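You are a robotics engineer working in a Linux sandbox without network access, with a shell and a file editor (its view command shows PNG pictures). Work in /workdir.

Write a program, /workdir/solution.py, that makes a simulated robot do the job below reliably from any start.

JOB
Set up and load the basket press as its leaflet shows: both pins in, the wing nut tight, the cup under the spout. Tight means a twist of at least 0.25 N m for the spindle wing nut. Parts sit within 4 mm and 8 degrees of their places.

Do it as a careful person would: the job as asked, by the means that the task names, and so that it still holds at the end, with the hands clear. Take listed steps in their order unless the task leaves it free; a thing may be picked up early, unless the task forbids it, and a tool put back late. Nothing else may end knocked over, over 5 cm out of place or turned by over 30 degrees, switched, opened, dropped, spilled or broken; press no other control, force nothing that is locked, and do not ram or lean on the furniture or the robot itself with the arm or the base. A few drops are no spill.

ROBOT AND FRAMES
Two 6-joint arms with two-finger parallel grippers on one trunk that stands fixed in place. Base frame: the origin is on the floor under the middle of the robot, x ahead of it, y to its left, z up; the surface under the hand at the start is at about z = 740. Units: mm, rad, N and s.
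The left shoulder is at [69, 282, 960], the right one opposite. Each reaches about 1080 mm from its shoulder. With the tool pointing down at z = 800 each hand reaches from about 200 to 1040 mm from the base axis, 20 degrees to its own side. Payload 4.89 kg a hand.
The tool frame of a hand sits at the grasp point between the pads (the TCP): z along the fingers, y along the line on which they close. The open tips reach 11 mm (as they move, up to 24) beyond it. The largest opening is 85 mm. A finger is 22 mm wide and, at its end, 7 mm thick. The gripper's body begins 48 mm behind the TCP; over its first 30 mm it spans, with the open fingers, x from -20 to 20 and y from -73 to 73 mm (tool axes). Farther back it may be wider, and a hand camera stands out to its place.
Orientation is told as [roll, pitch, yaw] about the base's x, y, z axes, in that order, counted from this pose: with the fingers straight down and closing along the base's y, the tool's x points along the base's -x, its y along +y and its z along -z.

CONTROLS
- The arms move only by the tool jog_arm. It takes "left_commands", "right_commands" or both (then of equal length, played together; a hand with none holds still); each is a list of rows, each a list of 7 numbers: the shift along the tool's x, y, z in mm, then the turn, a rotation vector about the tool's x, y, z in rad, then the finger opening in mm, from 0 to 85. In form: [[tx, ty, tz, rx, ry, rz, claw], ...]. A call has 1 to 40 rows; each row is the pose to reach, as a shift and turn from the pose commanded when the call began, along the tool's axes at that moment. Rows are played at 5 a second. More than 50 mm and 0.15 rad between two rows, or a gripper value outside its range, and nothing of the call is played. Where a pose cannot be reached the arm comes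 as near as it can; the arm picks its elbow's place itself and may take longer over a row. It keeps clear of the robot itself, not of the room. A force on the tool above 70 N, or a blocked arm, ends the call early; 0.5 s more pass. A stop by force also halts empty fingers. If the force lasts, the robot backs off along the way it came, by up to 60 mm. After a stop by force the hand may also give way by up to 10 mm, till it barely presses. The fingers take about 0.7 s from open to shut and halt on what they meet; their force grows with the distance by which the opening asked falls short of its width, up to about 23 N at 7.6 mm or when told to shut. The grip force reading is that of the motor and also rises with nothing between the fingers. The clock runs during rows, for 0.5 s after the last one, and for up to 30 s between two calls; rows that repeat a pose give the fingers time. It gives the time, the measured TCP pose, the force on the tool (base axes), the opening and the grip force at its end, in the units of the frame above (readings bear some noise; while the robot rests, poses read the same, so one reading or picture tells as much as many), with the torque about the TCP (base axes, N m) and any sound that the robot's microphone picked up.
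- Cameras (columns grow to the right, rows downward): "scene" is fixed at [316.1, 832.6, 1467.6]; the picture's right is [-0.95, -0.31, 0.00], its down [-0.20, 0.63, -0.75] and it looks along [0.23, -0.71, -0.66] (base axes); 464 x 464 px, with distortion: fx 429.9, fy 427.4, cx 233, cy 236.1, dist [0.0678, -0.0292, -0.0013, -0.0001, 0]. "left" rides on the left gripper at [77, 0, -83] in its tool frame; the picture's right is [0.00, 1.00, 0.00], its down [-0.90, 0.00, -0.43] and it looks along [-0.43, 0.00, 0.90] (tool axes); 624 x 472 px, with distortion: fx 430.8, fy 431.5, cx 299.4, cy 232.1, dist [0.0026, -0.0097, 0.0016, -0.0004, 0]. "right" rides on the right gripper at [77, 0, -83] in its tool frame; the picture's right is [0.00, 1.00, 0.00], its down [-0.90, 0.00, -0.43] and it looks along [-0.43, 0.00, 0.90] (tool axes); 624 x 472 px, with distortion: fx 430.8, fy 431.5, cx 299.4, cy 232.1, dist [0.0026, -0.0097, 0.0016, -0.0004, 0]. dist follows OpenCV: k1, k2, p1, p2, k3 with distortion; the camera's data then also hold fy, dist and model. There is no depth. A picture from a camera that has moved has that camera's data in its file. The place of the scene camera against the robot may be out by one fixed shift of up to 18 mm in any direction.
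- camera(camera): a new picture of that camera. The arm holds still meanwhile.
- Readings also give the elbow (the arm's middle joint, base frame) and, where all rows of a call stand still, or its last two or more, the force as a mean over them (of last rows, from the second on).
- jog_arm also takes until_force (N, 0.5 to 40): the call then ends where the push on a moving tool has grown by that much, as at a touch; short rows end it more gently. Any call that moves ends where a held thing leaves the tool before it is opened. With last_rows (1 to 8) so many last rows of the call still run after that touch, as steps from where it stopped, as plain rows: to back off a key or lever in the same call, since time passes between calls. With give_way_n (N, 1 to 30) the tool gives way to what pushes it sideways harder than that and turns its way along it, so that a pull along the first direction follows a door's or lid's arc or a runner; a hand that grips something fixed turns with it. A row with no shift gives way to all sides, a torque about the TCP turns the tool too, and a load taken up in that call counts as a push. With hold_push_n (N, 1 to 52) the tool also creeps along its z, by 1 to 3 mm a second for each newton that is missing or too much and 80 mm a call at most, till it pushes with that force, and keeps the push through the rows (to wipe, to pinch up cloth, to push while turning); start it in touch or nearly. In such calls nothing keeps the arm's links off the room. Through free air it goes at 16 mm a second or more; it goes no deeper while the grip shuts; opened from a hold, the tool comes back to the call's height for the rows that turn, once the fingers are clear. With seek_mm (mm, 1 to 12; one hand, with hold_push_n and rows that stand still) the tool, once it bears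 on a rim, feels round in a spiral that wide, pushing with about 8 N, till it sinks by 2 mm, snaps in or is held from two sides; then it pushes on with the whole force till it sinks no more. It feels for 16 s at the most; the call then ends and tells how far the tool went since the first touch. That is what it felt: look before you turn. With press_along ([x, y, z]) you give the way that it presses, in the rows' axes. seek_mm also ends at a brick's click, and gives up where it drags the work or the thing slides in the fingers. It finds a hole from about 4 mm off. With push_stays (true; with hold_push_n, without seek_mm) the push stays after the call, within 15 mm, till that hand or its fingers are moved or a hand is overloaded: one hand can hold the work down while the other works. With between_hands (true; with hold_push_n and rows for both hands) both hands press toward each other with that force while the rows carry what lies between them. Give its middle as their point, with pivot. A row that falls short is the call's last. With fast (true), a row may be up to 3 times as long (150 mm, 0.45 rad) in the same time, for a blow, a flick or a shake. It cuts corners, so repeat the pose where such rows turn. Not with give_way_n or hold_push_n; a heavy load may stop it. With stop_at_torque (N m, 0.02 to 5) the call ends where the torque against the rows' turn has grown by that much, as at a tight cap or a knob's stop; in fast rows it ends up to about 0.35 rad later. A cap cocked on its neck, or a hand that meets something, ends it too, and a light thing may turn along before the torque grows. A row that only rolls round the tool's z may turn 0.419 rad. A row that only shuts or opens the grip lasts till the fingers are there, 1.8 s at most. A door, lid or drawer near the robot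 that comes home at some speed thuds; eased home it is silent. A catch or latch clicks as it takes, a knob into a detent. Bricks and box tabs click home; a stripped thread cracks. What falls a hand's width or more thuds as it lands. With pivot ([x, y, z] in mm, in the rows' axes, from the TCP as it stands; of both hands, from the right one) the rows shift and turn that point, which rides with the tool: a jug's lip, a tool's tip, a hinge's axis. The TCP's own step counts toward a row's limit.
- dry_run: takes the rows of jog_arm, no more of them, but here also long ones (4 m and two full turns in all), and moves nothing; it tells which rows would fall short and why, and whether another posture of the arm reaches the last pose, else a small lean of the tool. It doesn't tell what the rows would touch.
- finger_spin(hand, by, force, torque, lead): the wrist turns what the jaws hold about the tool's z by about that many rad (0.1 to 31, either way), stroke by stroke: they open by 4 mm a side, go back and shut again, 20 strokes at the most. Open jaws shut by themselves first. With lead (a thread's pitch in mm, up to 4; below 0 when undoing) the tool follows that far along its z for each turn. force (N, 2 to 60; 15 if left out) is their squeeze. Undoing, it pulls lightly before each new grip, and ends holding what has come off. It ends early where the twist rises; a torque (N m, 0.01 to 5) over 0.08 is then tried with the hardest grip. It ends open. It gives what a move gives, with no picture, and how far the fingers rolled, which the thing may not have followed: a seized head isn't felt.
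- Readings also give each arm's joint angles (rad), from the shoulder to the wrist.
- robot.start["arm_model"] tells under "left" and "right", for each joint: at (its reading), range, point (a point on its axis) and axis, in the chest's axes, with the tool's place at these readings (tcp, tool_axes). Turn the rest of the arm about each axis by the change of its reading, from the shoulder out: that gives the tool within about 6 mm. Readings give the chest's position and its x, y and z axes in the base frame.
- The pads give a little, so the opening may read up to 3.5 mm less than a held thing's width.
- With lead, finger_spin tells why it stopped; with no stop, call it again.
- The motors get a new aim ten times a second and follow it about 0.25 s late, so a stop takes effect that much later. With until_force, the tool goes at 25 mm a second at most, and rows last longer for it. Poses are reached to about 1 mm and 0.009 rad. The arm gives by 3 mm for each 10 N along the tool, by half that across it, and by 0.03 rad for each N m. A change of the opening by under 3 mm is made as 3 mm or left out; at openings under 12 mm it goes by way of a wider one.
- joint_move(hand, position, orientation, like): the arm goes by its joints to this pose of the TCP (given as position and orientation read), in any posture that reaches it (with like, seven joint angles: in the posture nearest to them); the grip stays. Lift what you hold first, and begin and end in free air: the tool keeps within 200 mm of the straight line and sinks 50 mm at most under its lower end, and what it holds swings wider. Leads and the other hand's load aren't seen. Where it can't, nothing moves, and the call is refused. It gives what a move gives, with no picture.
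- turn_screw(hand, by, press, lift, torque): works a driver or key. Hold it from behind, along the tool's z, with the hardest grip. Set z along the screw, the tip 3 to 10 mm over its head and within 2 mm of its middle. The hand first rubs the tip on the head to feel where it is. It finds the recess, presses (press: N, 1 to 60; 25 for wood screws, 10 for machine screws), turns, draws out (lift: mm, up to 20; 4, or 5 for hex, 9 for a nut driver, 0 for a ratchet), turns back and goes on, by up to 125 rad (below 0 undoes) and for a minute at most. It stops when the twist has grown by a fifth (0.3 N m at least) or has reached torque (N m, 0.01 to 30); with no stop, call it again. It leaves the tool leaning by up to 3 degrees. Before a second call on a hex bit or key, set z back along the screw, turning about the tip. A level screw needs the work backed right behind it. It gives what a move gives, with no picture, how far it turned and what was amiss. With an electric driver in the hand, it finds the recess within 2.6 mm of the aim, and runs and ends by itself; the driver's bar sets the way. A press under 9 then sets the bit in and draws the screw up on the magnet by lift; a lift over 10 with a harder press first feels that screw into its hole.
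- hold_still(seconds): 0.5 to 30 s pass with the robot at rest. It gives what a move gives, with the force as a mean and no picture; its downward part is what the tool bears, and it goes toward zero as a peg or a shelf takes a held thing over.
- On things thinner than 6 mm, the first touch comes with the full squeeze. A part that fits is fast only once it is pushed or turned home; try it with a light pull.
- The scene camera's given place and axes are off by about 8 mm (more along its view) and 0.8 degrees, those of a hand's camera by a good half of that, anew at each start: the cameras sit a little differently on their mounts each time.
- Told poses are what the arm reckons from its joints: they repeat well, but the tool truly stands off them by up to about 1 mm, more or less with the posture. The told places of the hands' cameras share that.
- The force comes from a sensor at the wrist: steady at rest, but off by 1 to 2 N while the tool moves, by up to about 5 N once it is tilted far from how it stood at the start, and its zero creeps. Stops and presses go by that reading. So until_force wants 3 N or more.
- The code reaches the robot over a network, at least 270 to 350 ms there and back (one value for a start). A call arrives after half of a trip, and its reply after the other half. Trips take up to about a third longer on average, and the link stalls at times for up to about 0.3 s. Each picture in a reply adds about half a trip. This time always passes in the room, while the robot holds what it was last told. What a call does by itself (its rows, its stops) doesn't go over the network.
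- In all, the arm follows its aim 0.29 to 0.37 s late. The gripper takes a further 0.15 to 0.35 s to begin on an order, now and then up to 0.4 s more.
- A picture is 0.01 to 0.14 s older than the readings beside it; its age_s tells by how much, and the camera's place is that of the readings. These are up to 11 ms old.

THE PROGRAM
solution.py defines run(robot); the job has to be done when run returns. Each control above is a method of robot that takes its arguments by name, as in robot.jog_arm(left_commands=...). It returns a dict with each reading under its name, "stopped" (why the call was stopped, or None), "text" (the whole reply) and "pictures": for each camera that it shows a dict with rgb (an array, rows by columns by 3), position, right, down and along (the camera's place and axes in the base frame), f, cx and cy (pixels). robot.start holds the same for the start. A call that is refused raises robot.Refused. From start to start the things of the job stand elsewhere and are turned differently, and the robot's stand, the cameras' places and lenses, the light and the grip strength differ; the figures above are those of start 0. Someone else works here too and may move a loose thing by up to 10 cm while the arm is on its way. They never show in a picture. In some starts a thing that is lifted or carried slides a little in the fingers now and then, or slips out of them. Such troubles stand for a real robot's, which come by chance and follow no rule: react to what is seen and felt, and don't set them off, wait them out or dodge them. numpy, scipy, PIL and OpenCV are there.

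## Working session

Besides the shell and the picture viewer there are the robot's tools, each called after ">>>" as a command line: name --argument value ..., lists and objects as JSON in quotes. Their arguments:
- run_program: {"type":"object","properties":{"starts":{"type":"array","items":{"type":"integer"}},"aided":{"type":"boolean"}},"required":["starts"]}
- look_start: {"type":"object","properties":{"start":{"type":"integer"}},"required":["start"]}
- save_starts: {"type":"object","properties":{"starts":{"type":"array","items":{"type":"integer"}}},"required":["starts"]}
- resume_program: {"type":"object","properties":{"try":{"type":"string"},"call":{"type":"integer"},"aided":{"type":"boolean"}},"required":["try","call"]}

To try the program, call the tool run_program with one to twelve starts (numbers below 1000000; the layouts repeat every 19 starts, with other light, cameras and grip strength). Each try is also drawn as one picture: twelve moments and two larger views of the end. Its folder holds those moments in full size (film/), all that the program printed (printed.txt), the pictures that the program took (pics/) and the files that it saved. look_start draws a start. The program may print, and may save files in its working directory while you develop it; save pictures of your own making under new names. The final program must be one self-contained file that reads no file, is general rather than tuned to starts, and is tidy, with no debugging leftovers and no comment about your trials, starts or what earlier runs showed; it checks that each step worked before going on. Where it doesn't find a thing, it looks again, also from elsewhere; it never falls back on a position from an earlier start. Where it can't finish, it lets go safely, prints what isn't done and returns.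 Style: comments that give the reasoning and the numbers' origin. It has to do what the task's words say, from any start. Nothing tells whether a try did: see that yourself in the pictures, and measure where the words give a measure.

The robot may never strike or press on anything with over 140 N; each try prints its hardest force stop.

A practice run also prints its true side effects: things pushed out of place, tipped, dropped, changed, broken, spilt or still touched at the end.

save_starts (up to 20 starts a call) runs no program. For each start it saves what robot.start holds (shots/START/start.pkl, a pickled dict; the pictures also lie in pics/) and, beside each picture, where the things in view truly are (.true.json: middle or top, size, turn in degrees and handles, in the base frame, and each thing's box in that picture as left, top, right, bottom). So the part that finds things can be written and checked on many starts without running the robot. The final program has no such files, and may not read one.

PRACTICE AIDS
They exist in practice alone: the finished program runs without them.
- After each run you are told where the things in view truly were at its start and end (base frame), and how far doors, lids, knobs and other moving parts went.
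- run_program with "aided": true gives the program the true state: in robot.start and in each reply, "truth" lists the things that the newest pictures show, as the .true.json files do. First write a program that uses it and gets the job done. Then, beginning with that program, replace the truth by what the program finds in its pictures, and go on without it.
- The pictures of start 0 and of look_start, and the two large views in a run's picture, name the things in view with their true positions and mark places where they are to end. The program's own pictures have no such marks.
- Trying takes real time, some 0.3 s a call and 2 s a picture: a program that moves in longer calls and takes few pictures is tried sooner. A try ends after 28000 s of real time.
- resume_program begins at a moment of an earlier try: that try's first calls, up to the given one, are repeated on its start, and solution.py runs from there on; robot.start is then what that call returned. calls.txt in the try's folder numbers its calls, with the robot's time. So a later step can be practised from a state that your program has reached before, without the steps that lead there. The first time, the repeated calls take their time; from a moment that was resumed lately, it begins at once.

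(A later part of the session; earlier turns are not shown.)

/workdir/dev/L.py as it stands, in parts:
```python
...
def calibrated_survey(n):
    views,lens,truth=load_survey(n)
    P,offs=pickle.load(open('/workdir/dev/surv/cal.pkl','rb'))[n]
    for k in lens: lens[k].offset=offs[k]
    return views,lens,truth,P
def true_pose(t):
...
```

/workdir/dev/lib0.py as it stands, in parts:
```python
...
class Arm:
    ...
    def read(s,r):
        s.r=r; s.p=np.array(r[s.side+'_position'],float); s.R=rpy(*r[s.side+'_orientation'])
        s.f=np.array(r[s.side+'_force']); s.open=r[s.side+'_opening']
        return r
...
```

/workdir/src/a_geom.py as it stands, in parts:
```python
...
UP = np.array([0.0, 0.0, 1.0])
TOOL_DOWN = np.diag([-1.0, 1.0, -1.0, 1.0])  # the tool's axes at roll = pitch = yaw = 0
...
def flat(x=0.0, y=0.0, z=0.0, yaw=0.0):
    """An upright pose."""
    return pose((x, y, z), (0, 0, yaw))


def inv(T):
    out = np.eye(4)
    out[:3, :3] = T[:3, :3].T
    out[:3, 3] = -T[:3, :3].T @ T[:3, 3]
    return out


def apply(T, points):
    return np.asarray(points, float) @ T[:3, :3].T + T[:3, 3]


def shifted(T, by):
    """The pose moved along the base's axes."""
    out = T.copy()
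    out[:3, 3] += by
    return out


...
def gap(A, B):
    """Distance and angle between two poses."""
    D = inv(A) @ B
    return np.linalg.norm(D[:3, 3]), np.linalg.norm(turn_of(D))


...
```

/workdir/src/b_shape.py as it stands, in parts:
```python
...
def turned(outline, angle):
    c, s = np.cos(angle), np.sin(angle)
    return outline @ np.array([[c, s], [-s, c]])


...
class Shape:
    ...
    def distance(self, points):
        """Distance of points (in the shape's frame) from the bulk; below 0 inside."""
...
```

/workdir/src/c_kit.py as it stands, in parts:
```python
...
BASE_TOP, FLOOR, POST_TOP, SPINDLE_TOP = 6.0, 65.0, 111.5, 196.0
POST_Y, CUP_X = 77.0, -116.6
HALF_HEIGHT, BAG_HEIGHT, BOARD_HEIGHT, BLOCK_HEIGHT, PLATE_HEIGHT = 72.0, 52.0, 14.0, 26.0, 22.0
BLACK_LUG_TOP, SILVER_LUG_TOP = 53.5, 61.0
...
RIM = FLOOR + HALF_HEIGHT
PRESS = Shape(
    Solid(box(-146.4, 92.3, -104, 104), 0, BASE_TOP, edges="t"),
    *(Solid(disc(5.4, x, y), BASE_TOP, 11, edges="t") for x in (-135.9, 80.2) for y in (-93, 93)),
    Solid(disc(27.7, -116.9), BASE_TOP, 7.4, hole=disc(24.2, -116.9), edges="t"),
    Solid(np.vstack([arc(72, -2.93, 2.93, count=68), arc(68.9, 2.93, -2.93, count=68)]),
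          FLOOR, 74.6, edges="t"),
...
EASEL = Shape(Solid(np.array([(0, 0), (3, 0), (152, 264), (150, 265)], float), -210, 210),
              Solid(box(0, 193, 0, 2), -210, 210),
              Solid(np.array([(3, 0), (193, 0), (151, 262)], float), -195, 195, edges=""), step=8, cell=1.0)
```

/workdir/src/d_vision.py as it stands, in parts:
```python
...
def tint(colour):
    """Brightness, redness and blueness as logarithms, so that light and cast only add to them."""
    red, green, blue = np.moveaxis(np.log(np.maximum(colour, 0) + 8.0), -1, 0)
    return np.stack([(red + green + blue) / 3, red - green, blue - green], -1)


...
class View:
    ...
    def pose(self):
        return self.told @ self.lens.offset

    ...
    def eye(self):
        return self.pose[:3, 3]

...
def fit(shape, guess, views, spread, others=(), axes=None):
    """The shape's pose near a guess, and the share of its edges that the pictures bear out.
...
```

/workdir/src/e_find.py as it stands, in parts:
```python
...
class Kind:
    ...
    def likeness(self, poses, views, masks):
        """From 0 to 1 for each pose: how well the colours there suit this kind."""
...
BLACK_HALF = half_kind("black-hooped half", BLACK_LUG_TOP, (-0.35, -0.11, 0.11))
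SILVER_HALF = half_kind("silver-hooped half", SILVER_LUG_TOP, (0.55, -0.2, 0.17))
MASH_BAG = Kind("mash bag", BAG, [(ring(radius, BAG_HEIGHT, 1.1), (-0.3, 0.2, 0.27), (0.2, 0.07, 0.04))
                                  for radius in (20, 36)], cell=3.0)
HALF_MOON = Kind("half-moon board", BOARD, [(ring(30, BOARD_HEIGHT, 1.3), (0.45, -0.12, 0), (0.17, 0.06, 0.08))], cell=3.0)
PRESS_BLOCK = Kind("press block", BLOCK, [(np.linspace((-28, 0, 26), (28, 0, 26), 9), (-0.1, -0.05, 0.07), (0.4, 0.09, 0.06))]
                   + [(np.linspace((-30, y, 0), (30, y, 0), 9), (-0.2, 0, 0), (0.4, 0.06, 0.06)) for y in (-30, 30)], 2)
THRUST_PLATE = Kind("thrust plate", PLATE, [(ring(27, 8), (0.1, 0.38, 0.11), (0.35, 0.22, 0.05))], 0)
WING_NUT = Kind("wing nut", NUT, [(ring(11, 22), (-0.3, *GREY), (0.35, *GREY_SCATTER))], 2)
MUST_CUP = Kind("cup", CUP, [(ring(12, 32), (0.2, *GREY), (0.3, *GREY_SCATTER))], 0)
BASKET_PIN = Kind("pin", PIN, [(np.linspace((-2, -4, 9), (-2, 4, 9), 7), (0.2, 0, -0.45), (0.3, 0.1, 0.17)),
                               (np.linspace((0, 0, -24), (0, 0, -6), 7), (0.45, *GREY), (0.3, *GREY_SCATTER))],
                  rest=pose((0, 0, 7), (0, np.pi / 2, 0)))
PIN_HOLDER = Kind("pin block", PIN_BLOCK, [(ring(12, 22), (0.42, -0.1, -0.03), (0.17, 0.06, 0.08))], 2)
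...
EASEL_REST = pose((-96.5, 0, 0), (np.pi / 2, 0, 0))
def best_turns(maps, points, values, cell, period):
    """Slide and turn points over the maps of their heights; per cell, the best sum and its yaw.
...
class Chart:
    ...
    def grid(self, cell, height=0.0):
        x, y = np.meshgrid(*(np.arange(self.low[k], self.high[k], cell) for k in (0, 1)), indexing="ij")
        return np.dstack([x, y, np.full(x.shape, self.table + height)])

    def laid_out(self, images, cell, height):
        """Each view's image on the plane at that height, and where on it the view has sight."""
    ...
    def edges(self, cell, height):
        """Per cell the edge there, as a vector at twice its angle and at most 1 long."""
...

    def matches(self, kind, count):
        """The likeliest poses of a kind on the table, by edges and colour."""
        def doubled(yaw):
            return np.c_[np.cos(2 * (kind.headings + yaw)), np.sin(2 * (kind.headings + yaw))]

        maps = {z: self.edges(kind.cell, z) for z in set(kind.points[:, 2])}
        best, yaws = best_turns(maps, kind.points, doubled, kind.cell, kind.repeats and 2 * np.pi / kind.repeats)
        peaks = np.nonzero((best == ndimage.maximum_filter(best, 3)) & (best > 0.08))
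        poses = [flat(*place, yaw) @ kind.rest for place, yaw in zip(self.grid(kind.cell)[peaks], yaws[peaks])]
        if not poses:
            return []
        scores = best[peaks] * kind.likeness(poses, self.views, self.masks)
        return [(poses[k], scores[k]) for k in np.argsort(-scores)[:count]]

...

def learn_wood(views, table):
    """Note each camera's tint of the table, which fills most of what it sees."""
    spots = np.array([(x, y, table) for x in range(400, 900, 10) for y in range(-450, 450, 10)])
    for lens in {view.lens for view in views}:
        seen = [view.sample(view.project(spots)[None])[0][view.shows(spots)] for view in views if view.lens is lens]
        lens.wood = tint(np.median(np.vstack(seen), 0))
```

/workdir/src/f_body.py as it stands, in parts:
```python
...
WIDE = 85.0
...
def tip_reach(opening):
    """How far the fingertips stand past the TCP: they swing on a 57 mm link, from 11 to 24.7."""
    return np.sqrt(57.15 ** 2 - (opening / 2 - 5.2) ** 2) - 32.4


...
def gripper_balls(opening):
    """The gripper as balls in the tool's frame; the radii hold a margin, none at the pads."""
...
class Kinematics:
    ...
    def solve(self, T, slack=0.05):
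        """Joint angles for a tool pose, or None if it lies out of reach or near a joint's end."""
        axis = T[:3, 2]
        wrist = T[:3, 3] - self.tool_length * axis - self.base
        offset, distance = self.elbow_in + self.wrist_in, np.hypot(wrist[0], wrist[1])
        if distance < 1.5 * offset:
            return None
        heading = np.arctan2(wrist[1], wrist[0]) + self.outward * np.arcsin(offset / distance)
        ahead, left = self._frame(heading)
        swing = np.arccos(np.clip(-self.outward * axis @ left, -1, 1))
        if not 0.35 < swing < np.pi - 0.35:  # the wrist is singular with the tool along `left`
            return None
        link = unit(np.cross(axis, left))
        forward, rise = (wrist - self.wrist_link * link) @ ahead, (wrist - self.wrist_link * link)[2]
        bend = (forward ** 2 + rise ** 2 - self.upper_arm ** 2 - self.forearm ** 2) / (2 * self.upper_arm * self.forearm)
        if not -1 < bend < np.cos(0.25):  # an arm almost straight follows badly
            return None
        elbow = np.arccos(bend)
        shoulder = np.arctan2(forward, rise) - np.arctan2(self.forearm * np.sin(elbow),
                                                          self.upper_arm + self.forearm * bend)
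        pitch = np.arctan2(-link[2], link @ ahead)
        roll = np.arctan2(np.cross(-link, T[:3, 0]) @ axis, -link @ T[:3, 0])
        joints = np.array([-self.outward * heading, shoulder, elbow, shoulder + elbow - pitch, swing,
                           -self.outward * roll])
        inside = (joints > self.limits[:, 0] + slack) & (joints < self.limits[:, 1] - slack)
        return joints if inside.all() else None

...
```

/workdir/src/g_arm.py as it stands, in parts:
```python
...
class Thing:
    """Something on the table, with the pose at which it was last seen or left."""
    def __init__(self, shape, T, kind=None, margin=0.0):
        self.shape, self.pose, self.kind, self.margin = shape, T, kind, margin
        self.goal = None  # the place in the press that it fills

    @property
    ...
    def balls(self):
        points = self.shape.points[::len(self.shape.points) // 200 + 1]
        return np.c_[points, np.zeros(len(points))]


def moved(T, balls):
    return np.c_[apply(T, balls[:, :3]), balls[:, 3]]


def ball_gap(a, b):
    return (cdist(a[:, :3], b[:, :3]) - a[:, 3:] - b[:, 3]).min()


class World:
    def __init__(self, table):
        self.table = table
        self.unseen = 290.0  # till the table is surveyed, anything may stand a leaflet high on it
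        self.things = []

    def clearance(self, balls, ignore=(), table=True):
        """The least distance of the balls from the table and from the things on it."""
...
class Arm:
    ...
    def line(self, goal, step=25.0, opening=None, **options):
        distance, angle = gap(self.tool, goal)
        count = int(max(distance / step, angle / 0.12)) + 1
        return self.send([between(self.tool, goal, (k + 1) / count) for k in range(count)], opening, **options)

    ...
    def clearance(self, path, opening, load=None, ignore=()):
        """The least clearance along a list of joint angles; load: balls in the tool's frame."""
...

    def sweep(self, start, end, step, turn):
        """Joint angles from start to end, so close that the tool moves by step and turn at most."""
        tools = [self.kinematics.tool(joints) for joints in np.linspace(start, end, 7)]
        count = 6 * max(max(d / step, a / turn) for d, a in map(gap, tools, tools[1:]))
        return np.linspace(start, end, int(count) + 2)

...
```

```bash
cd /workdir; python - <<'E'
s=open('/workdir/src/e_find.py').read()
# easel search and part search as finished functions
a=s.index('    def matches(self'); b=s.index('def learn_wood')
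s=s[:a]+'''    def matches(self, kind):
        """Poses of a kind on the table that suit the edges and the colours, the likeliest first."""
        def doubled(yaw):
            return np.c_[np.cos(2 * (kind.headings + yaw)), np.sin(2 * (kind.headings + yaw))]

        maps = {z: self.edges(kind.cell, z) for z in set(kind.points[:, 2])}
        best, yaws = best_turns(maps, kind.points, doubled, kind.cell, kind.repeats and 2 * np.pi / kind.repeats)
        peaks = np.nonzero((best == ndimage.maximum_filter(best, 3)) & (best > 0.08))
        poses = [flat(*place, yaw) @ kind.rest for place, yaw in zip(self.grid(kind.cell)[peaks], yaws[peaks])]
        if not poses:
            return []
        scores = best[peaks] * kind.likeness(poses, self.views, self.masks)
        return [poses[k] for k in np.argsort(-scores)[:300] if scores[k] > 0.4 * scores.max()]

    def find(self, kind, others):
        """(quality, pose) of what looks like a kind and overlaps none of the others, the best first."""
        tried, found = [], []
        for guess in self.matches(kind):
            repeated = any(d < 10 and a < 0.3 for d, a in (gap(guess, T) for T in tried))
            if len(tried) < 10 and not repeated and not overlaps(kind.shape, guess, others):
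                tried.append(guess)
                T, support = fit(kind.shape, guess, self.views, (1.5 * kind.cell, 1.5 * kind.cell, 0.01, 1e-5, 1e-5, 0.12), others)
                found.append((support * kind.likeness([T], self.views, self.masks)[0] ** 0.5, T))
        kept = []
        for quality, T in sorted(found, key=lambda pair: -pair[0]):
            if not overlaps(kind.shape, T, others + [(kind.shape, U) for _, U in kept]):
                kept.append((quality, T))
        return kept

    def easel(self):
        """The pose of an easel that covers white paper and has table round it, or None."""
        cell, images = 10.0, []
        for view in self.views:
            bright, red, blue = np.moveaxis(tint(view.image) - view.lens.wood, -1, 0)
            paper, warm = (bright > 0.1) & (red < -0.14) & (blue > 0.09), (red > -0.08) & (blue < 0.07)
            images.append(np.float32(paper - 2.0 * warm))
        spots = [(x, 0) for x in range(10, 190, 35)] + [(z * 150 / 265, z) for z in (40, 80, 120, 160, 200, 250)]
        on = [(x, z, y) for x, z in spots for y in range(-200, 201, 20)]
        beside = [(x, 0, y) for x in (-15, 208) for y in range(-200, 201, 20)]
        beside += [(x, z, y) for x, z in spots for y in (-225, 225)]
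        points, signs = np.round(apply(EASEL_REST, on + beside)), np.repeat((1, -1), (len(on), len(beside)))
        maps = {z: np.clip(sum(votes * seen for votes, seen in self.laid_out(images, cell, z)), -1, 1)
                for z in set(points[:, 2])}
        best, yaws = best_turns(maps, points, lambda yaw: signs, cell, 2 * np.pi)
        peak = np.unravel_index(best.argmax(), best.shape)
        if best[peak] < 0.18:  # the table round any patch that is hidden gives about 0.1
            return None
        # The paper does not tell front from back; the edges do.
        fits = [fit(EASEL, flat(*self.grid(cell)[peak], yaws[peak] + turn) @ EASEL_REST, self.views,
                    (10, 10, 0.01, 1e-5, 1e-5, 0.05), self.others) for turn in (0, np.pi)]
        return max(fits, key=lambda pair: pair[1])[0]

    def bare(self, cell=4.0):
        """The places on the table, and how far from each the nearest edge or strange colour is."""
        odd, plain = 0, 0
        for view, (colour, seen) in zip(self.views, self.laid_out([view.image for view in self.views], cell, 0)):
            tints = tint(colour) - view.lens.wood
            slope = np.hypot(*np.gradient(tints[..., 0]))
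            strange = (np.abs(tints[..., 1:]).max(2) > 0.09) | (slope > 0.1)
            odd, plain = odd + seen * strange, plain + seen * ~strange
        return self.grid(cell), ndimage.distance_transform_edt(np.pad(plain > odd, 1))[1:-1, 1:-1] * cell


def overlaps(shape, T, others):
    """Whether a good part of the shape would lie in one of the (shape, pose) pairs, or the reverse."""
    return any((a.distance(apply(D, b.points[::5])) < -1.5).mean() > 0.1
               for other, U in others
               if np.linalg.norm(apply(T, shape.middle) - apply(U, other.middle)) < shape.radius + other.radius
               for a, b, D in ((shape, other, inv(T) @ U), (other, shape, inv(U) @ T)))


'''+s[b:]
open('/workdir/src/e_find.py','w').write(s)

s=open('/workdir/src/f_body.py').read()
s=s.replace("if not -1 < bend < np.cos(0.25):","if not -1 < bend < np.cos(0.2 + slack):")
open('/workdir/src/f_body.py','w').write(s)

s=open('/workdir/src/g_arm.py').read()
s=s.replace('''    def sweep(self, start''','''    def room(self, T, opening, ignore=()):
        """The clearance at one tool pose, as if the other arm were away; the tips may near the table."""
        joints = self.kinematics.solve(T, slack=0.12)
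        if joints is None:
            return -np.inf
        hand, (wrist, links) = moved(T, gripper_balls(round(opening))), self.kinematics.balls(joints)
        bulky = hand[hand[:, 3] > 8]
        if hand[:, 2].min() < self.world.table + 0.4:
            return -np.inf
        return min(ball_gap(bulky, links) + 10, self.world.clearance(np.vstack([bulky, wrist, links]), ignore),
                   self.world.clearance(hand[hand[:, 3] <= 8], ignore, table=False))

    def sweep(self, start''')
open('/workdir/src/g_arm.py','w').write(s)
E
cat > src/h_plan.py <<'E'
# --------------------------------------------------------------------------------------
# Planning: where each part goes, the ways to hold it, and the choice among them.
# --------------------------------------------------------------------------------------
HOVER = 85.0  # from this far behind a grasp, the part lies in the middle of the hand's picture
LEANS = np.radians([0, 12, -12, 24, -24, 36, -36, 48, -48])


class Grasp:
    """A way to hold a part: the tool's pose in the part's frame, and the width between the pads."""

    def __init__(self, tool, width, play, cost):
        self.tool, self.width, self.cost = tool, width, cost
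        self.opening = min(WIDE, width + 2 * play)  # on the way to the part
        self.release = min(WIDE, width + 7)


def pinches(spot, heading, width, bite, cost=0.0, leans=LEANS, play=6.0, rest=np.eye(4)):
    """Grasps from above that close on a spot along a level line, leaning about that line.

    The pads' lowest corner ends bite mm under the spot; a leaning pad meets the spot near that
    corner. Spot and heading are those of the part as it rests.
    """
    grasps = []
    for lean in leans:
        aside = 9.6 * np.sin(lean)
        depth = (bite - (11 - abs(aside)) * abs(np.sin(lean))) / np.cos(lean)
        tool = (inv(rest) @ flat(*spot, heading - np.pi / 2) @ TOOL_DOWN @ pose(turn=(0, lean, 0))
                @ pose((aside, 0, depth - tip_reach(width))))
        grasps += [Grasp(tool @ flat(yaw=flip), width, play, cost + 1.5 * lean ** 2) for flip in (0, np.pi)]
    return grasps


# A half is held by its wall, at a gap between two staves, so that each pad lies on both.
HALF_GRASPS = [grasp for k in range(-3, 4) for bite, cost in ((12, 0), (6, 0.5))
               for grasp in pinches((*turned(np.array([56.3, 0]), k * np.pi / 10), HALF_HEIGHT - 9), k * np.pi / 10,
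                                    7.5, bite, cost + 0.06 * k * k, LEANS[:7], play=7)]
GRASPS = {
    BLACK_HALF: HALF_GRASPS,
    SILVER_HALF: HALF_GRASPS,
    # Bags and boards are held across, beside the notch, where the inner finger clears the spindle.
    MASH_BAG: [grasp for y in (-26, -22, 22, 26)
               for grasp in pinches((24.5, y, BAG_HEIGHT - 12), 0, 46, 9, 0.1 * (abs(y) - 22), play=8)],
    HALF_MOON: [grasp for y in (-26, -22, 22, 26)
                for grasp in pinches((25, y, 8), 0, 48, 6, 0.1 * (abs(y) - 22))],
    PRESS_BLOCK: pinches((0, 0, 15), 0, 73.4, 7) + [
        grasp for x in (-24, 0, 24) for grasp in pinches((x, 0, 16), np.pi / 2, 21.4, 8, 0.3 + abs(x) / 50)],
    THRUST_PLATE: [grasp for k in range(12) for grasp in pinches((0, 0, 16), k * np.pi / 12, 32, 5.5)],
    WING_NUT: pinches((0, 0, 13), np.pi / 2, 28.4, 8) + pinches((0, 0, 14), 0, 59.2, 7, 0.5),
    MUST_CUP: [grasp for k in range(12) for grasp in pinches((0, 0, 30), k * np.pi / 12, 47, 8)],
    # A pin lies flat and has to stand: the hand leans by about 45 degrees for either.
    BASKET_PIN: pinches((10, 0, 7), np.pi / 2, 14, 5.5, leans=np.radians([0, 15, -15, 30, -30, 38, -38, 45, -45, 54, -54]),
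                        rest=BASKET_PIN.rest),
}


class Place:
    """Where a part belongs, in the press's frame.

    drop: the fingers do not fit into the basket beside this part, so they let go at its rim.
    entry: the part comes down that far from its place and then moves in.
    """

    def __init__(self, name, kind, T, drop=False, entry=(0, 0, 0)):
        self.name, self.kind, self.pose, self.drop, self.entry = name, kind, T, drop, np.array(entry, float)
        count = 24 if kind is BASKET_PIN or kind is WING_NUT else kind.repeats or 12
        self.variants = [T @ flat(yaw=2 * np.pi * k / count) for k in range(count)]
        self.thing = None


BOARD_LEVEL = FLOOR + BAG_HEIGHT
BLOCK_LEVEL = BOARD_LEVEL + BOARD_HEIGHT
PLATE_LEVEL = BLOCK_LEVEL + BLOCK_HEIGHT
NUT_LEVEL = PLATE_LEVEL + PLATE_HEIGHT


def leaflet():
    """The leaflet's steps in their order. The back of the press is its side away from the spout."""
    sides = (("back", 0), ("front", np.pi))
    return [
        Place("black-hooped half", BLACK_HALF, flat(z=FLOOR)),
        Place("silver-hooped half", SILVER_HALF, flat(z=FLOOR, yaw=np.pi)),
        *(Place(f"{name} pin", BASKET_PIN, flat(0, y, FLOOR + SILVER_LUG_TOP))
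          for name, y in (("first", -POST_Y), ("second", POST_Y))),
        *(Place(f"{name} mash bag", MASH_BAG, flat(z=FLOOR, yaw=yaw), drop=True) for name, yaw in sides),
        *(Place(f"{name} board", HALF_MOON, flat(z=BOARD_LEVEL, yaw=yaw), drop=True) for name, yaw in sides),
        *(Place(f"{name} block", PRESS_BLOCK, flat(0, y, BLOCK_LEVEL)) for name, y in (("first", 20), ("second", -20))),
        Place("thrust plate", THRUST_PLATE, flat(z=PLATE_LEVEL)),
        Place("wing nut", WING_NUT, flat(z=SPINDLE_TOP - 4)),
        # The spout overhangs the cup's rim by 9 mm.
        Place("cup", MUST_CUP, flat(CUP_X, 0, BASE_TOP), entry=(-15, 0, 2))]


def tightness(room):
    """What a clearance costs: nothing from 8 mm on, and under 1 mm it will not do."""
    return np.inf if room < 1 else max(0.0, 8 - room) ** 2 / 16


def strain(arm, T):
    """What a posture costs: a nearly straight elbow or a wrist near its end leaves no way to correct."""
    joints = arm.kinematics.solve(T, slack=0.12)
    if joints is None:
        return np.inf
    return 2 * max(0.0, 0.7 - joints[2]) + max(0.0, abs(joints[5]) - 2.4) + max(0.0, abs(joints[4] - np.pi / 2) - 0.7)


def taking_cost(arm, thing, grasp):
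    """The cost of taking a thing where it lies."""
    tool = thing.pose @ grasp.tool
    cost = strain(arm, tool)
    for T, opening, ignore in ((tool, grasp.opening, ()), (tool, grasp.width, (thing,)),
                               (tool @ flat(z=-25), grasp.opening, ()), (tool @ flat(z=-55), grasp.opening, ()),
                               (tool @ flat(z=-HOVER), WIDE, ()), (shifted(tool, 40 * UP), grasp.width, (thing,)),
                               (shifted(tool, 100 * UP), grasp.width, (thing,))):
        if cost < np.inf:
            cost += tightness(arm.room(T, opening, ignore) + 3 * (T is not tool))
    return cost


def release_pose(world, place, target, grasp):
    """The pose at which the part is let go."""
    if place is None or not place.drop:
        return target
    tips = apply(target @ grasp.tool, gripper_balls(round(grasp.width))[:, :3])[:, 2].min()
    return shifted(target, max(0.0, world.press.pose[2, 3] + RIM + 1.5 - tips) * UP)


def giving_cost(arm, thing, grasp, target, place=None):
    """The cost of bringing a thing down to a pose, in the press or on the table."""
    world = arm.world
    tool = release_pose(world, place, target, grasp) @ grasp.tool
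    ignore = [thing]
    if place and place.drop:
        ignore += [other for other in world.things if other.place and other.kind in (BLACK_HALF, SILVER_HALF)]
    rise = max(60.0, world.press.pose[2, 3] + SPINDLE_TOP + 20 - target[2, 3]) if place else 100.0
    cost = strain(arm, tool) + 0.03 * (tool[2, 3] - (target @ grasp.tool)[2, 3])
    for height in (0, 25, rise):
        if cost < np.inf:
            cost += tightness(arm.room(shifted(tool, height * UP), grasp.release, ignore) + 3 * (height > 0))
    return cost


def cheapest(options, bound=np.inf):
    """The (cost, choice) that costs least, of (least cost, choice, function that gives the rest)."""
    best = (bound, None)
    for least, choice, rest in sorted(options, key=lambda option: option[0]):
        if least < best[0]:
            best = min(best, (least + rest(), choice), key=lambda pair: pair[0])
    return best


def direct_move(arms, thing, targets, place=None):
    """The cheapest (cost, (arm, grasp, target)) that brings a thing to one of the targets in one go."""
    def options():
        for arm, grasp in itertools.product(arms, GRASPS[thing.kind]):
            if strain(arm, thing.pose @ grasp.tool) < np.inf:
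                taking = functools.lru_cache(functools.partial(taking_cost, arm, thing, grasp))
                for target in targets:
                    def rest(taking=taking, arm=arm, grasp=grasp, target=target):
                        return taking() + (giving_cost(arm, thing, grasp, target, place) if taking() < np.inf else 0)

                    yield grasp.cost, (arm, grasp, target), rest

    return cheapest(options())


E
python - <<'E'
s=open('/workdir/src/g_arm.py').read()
s=s.replace("        self.goal = None  # the place in the press that it fills\n","        self.place = None  # the place in the press that it fills\n")
s=s.replace("        self.things = []\n","        self.things, self.press = [], None\n")
open('/workdir/src/g_arm.py','w').write(s)
E
cat > dev/t9.py <<'E'
exec(open('/workdir/dev/L.py').read())
KS={'silver-hooped basket half':SILVER_HALF,'black-hooped basket half':BLACK_HALF,
'mash bag':MASH_BAG,'half-moon board':HALF_MOON,'thrust plate':THRUST_PLATE,
'spindle wing nut':WING_NUT,'must cup':MUST_CUP,'basket pin':BASKET_PIN,'pin block':PIN_HOLDER,'press block':PRESS_BLOCK}
class R: pass
def make(n):
    views,lens,truth,P=calibrated_survey(n); P[2,3]=740
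    r=R(); r.start=pickle.load(open(f'/workdir/shots/{n}/start.pkl','rb'))
    w=World(740.); w.unseen=0; w.press=Thing(PRESS,P); w.things=[w.press]
    for t in truth:
        if 'leaflet' in t['name']: w.things.append(Thing(EASEL,flat(*t['centre'][:2],740,np.radians(t['yaw']+90))@EASEL_REST,margin=3))
        elif t['name'] in KS:
            T=true_pose(t)
            if t['name']=='basket pin': T[2,3]=747
            w.things.append(Thing(KS[t['name']].shape,T,KS[t['name']]))
    arms=[Arm(r,s,w) for s in('left','right')]; arms[0].other,arms[1].other=arms[1],arms[0]
    return w,arms
if __name__=='__main__':
  for n in map(int,sys.argv[1:]):
    w,arms=make(n); P=w.press.pose; line=f'{n}:'; t0=time.time()
    for pl in leaflet():
        c=[(direct_move(arms,t,[P@v for v in pl.variants],pl),t) for t in w.things if t.kind is pl.kind and not t.place]
        (cost,ch),t=min(c,key=lambda x:x[0][0])
        t.place=pl
        if ch:
            lean=np.degrees(np.arccos(-(t.pose@ch[1].tool)[2,2]))
            line+=f" {pl.name.split()[-1][:3]}:{ch[0].side[0]}{cost:.1f}/{lean:.0f}"
        else: line+=f" {pl.name.split()[-1].upper()}:NONE"
        t.pose=ch[2] if ch else P@pl.pose
    print(line,round(time.time()-t0),flush=True)
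E
export OMP_NUM_THREADS=1 OPENBLAS_NUM_THREADS=1; (timeout 550 python dev/t9.py 0 1 2 3 4 5 6 7 8 9 > /tmp/a.txt 2>&1 &  timeout 550 python dev/t9.py 10 11 12 13 14 15 16 17 18 > /tmp/b.txt 2>&1; wait); cat /tmp/a.txt /tmp/b.txt
```

```text
0: hal:l1.3/36 hal:l1.3/36 pin:l2.3/38 pin:l2.6/15 bag:l2.2/12 bag:l2.3/12 boa:l1.6/12 boa:l1.6/12 blo:l0.8/12 blo:l0.8/12 pla:l1.1/0 nut:l0.4/0 cup:l0.2/12 28
1: hal:l1.3/36 hal:l1.3/36 pin:r4.1/15 PIN:NONE bag:l2.2/12 bag:l2.3/12 boa:l1.6/12 boa:l1.6/12 blo:r0.8/12 blo:l0.8/12 pla:l1.2/12 nut:r0.4/0 cup:l0.2/12 29
2: hal:l1.3/36 hal:r1.3/36 pin:l2.2/38 PIN:NONE bag:r2.2/12 bag:r3.7/0 BOARD:NONE BOARD:NONE blo:l0.8/12 blo:l1.3/12 pla:l2.1/36 nut:l0.5/12 CUP:NONE 11
3: hal:l1.3/36 hal:l1.3/36 pin:l2.2/45 pin:l2.7/30 bag:l2.2/12 bag:l2.3/12 boa:l1.6/12 boa:l1.6/12 blo:l0.8/12 blo:l0.8/12 pla:l1.1/0 nut:r0.5/12 cup:l0.2/12 27
4: hal:l1.3/36 hal:l1.3/36 pin:r2.1/15 pin:l2.2/38 bag:l2.2/12 bag:l2.3/12 boa:l1.6/12 boa:l1.6/12 blo:l0.8/12 blo:l0.8/12 pla:l1.1/0 nut:r0.4/0 cup:l0.2/12 33
5: hal:l1.4/36 hal:l1.3/36 pin:r2.2/38 PIN:NONE bag:r3.5/24 bag:l2.3/12 boa:r1.6/12 boa:r1.6/12 blo:r0.8/12 blo:r1.0/0 pla:r1.4/24 nut:r0.5/12 cup:l0.2/12 15
6: hal:l1.3/36 hal:l1.3/36 pin:l2.9/15 PIN:NONE bag:l2.2/12 bag:l2.3/12 boa:l1.6/12 boa:l1.6/12 blo:l0.8/12 blo:l0.8/12 pla:r1.1/0 nut:l0.4/0 cup:l0.2/12 24
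7: hal:l1.3/36 hal:l1.3/36 pin:l2.2/45 pin:r2.8/30 bag:l2.2/12 bag:l2.3/12 boa:l1.6/12 boa:l1.6/12 blo:r0.8/12 blo:l0.8/12 pla:l1.1/0 nut:r0.4/0 cup:l0.2/12 27
8: hal:l1.3/36 hal:l1.3/36 pin:r2.8/15 PIN:NONE bag:l2.2/12 bag:l2.3/12 boa:l1.6/12 boa:l1.6/12 blo:l0.8/12 blo:r0.8/12 pla:l1.1/0 nut:l0.4/0 cup:l0.2/12 34
9: hal:l1.3/36 hal:l1.3/36 pin:r2.5/15 pin:l3.5/15 bag:l2.2/12 bag:l2.3/12 boa:l1.6/12 boa:l1.6/12 blo:l0.8/12 blo:l0.8/12 pla:r1.1/0 nut:l0.4/0 cup:l0.2/12 21
10: hal:l1.3/36 hal:l1.3/36 pin:r2.1/15 pin:r2.3/38 bag:l2.2/12 bag:l2.3/12 boa:l1.6/12 boa:l1.6/12 blo:l0.8/12 blo:r3.5/12 pla:r1.1/0 nut:r0.4/0 cup:l0.2/12 28
11: hal:l1.3/36 hal:l1.3/36 pin:r2.3/38 pin:l2.4/15 bag:l2.2/12 bag:l2.3/12 boa:l1.6/12 boa:l1.6/12 blo:r0.8/12 blo:r4.3/12 pla:r1.1/0 nut:l0.6/12 cup:l0.2/12 19
12: hal:l1.4/36 hal:l1.4/36 PIN:NONE pin:l5.9/0 bag:l2.2/12 bag:l2.3/12 boa:l1.6/12 boa:l1.6/12 blo:l0.8/12 blo:l0.8/12 pla:l1.2/12 NUT:NONE cup:l0.2/12 19
13: hal:l1.3/36 hal:l1.3/36 pin:r2.5/30 pin:r3.4/30 bag:l2.2/12 bag:l2.3/12 boa:l1.6/12 boa:l1.9/12 blo:l0.8/12 blo:l0.8/12 pla:r1.1/0 nut:l0.4/0 cup:l0.2/12 18
14: hal:l1.3/36 hal:l1.3/36 pin:r2.2/45 PIN:NONE bag:l2.2/12 bag:l2.3/12 boa:l1.6/12 boa:l1.6/12 blo:r0.8/12 blo:l0.8/12 pla:l1.1/0 nut:r0.5/12 cup:l0.2/12 26
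15: hal:l1.3/36 hal:l1.3/36 pin:r2.1/15 pin:r2.8/30 bag:l2.2/12 bag:l2.3/12 boa:l1.6/12 boa:r3.1/48 blo:l0.8/12 blo:l0.8/12 pla:l1.1/0 nut:r0.4/0 cup:l0.2/12 28
16: hal:l1.3/36 hal:l1.3/36 pin:l2.3/38 pin:l2.4/15 bag:l2.2/12 bag:l2.3/12 boa:l1.6/12 boa:l1.6/12 blo:r0.8/12 blo:l0.8/12 pla:l1.1/0 nut:r0.4/0 cup:l0.2/12 31
17: hal:l1.3/36 hal:l1.3/36 PIN:NONE PIN:NONE bag:l2.2/12 bag:r2.3/12 boa:l1.6/12 boa:l1.6/12 blo:l0.8/12 blo:r0.8/12 pla:r1.1/0 nut:l0.4/0 cup:l0.2/12 24
18: hal:l1.3/36 hal:l1.3/36 pin:r6.9/15 PIN:NONE bag:l2.2/12 bag:l2.3/12 boa:l1.6/12 boa:r1.6/12 blo:l0.8/12 blo:l0.8/12 pla:r1.4/12 nut:r0.4/0 cup:l0.2/12 24
```

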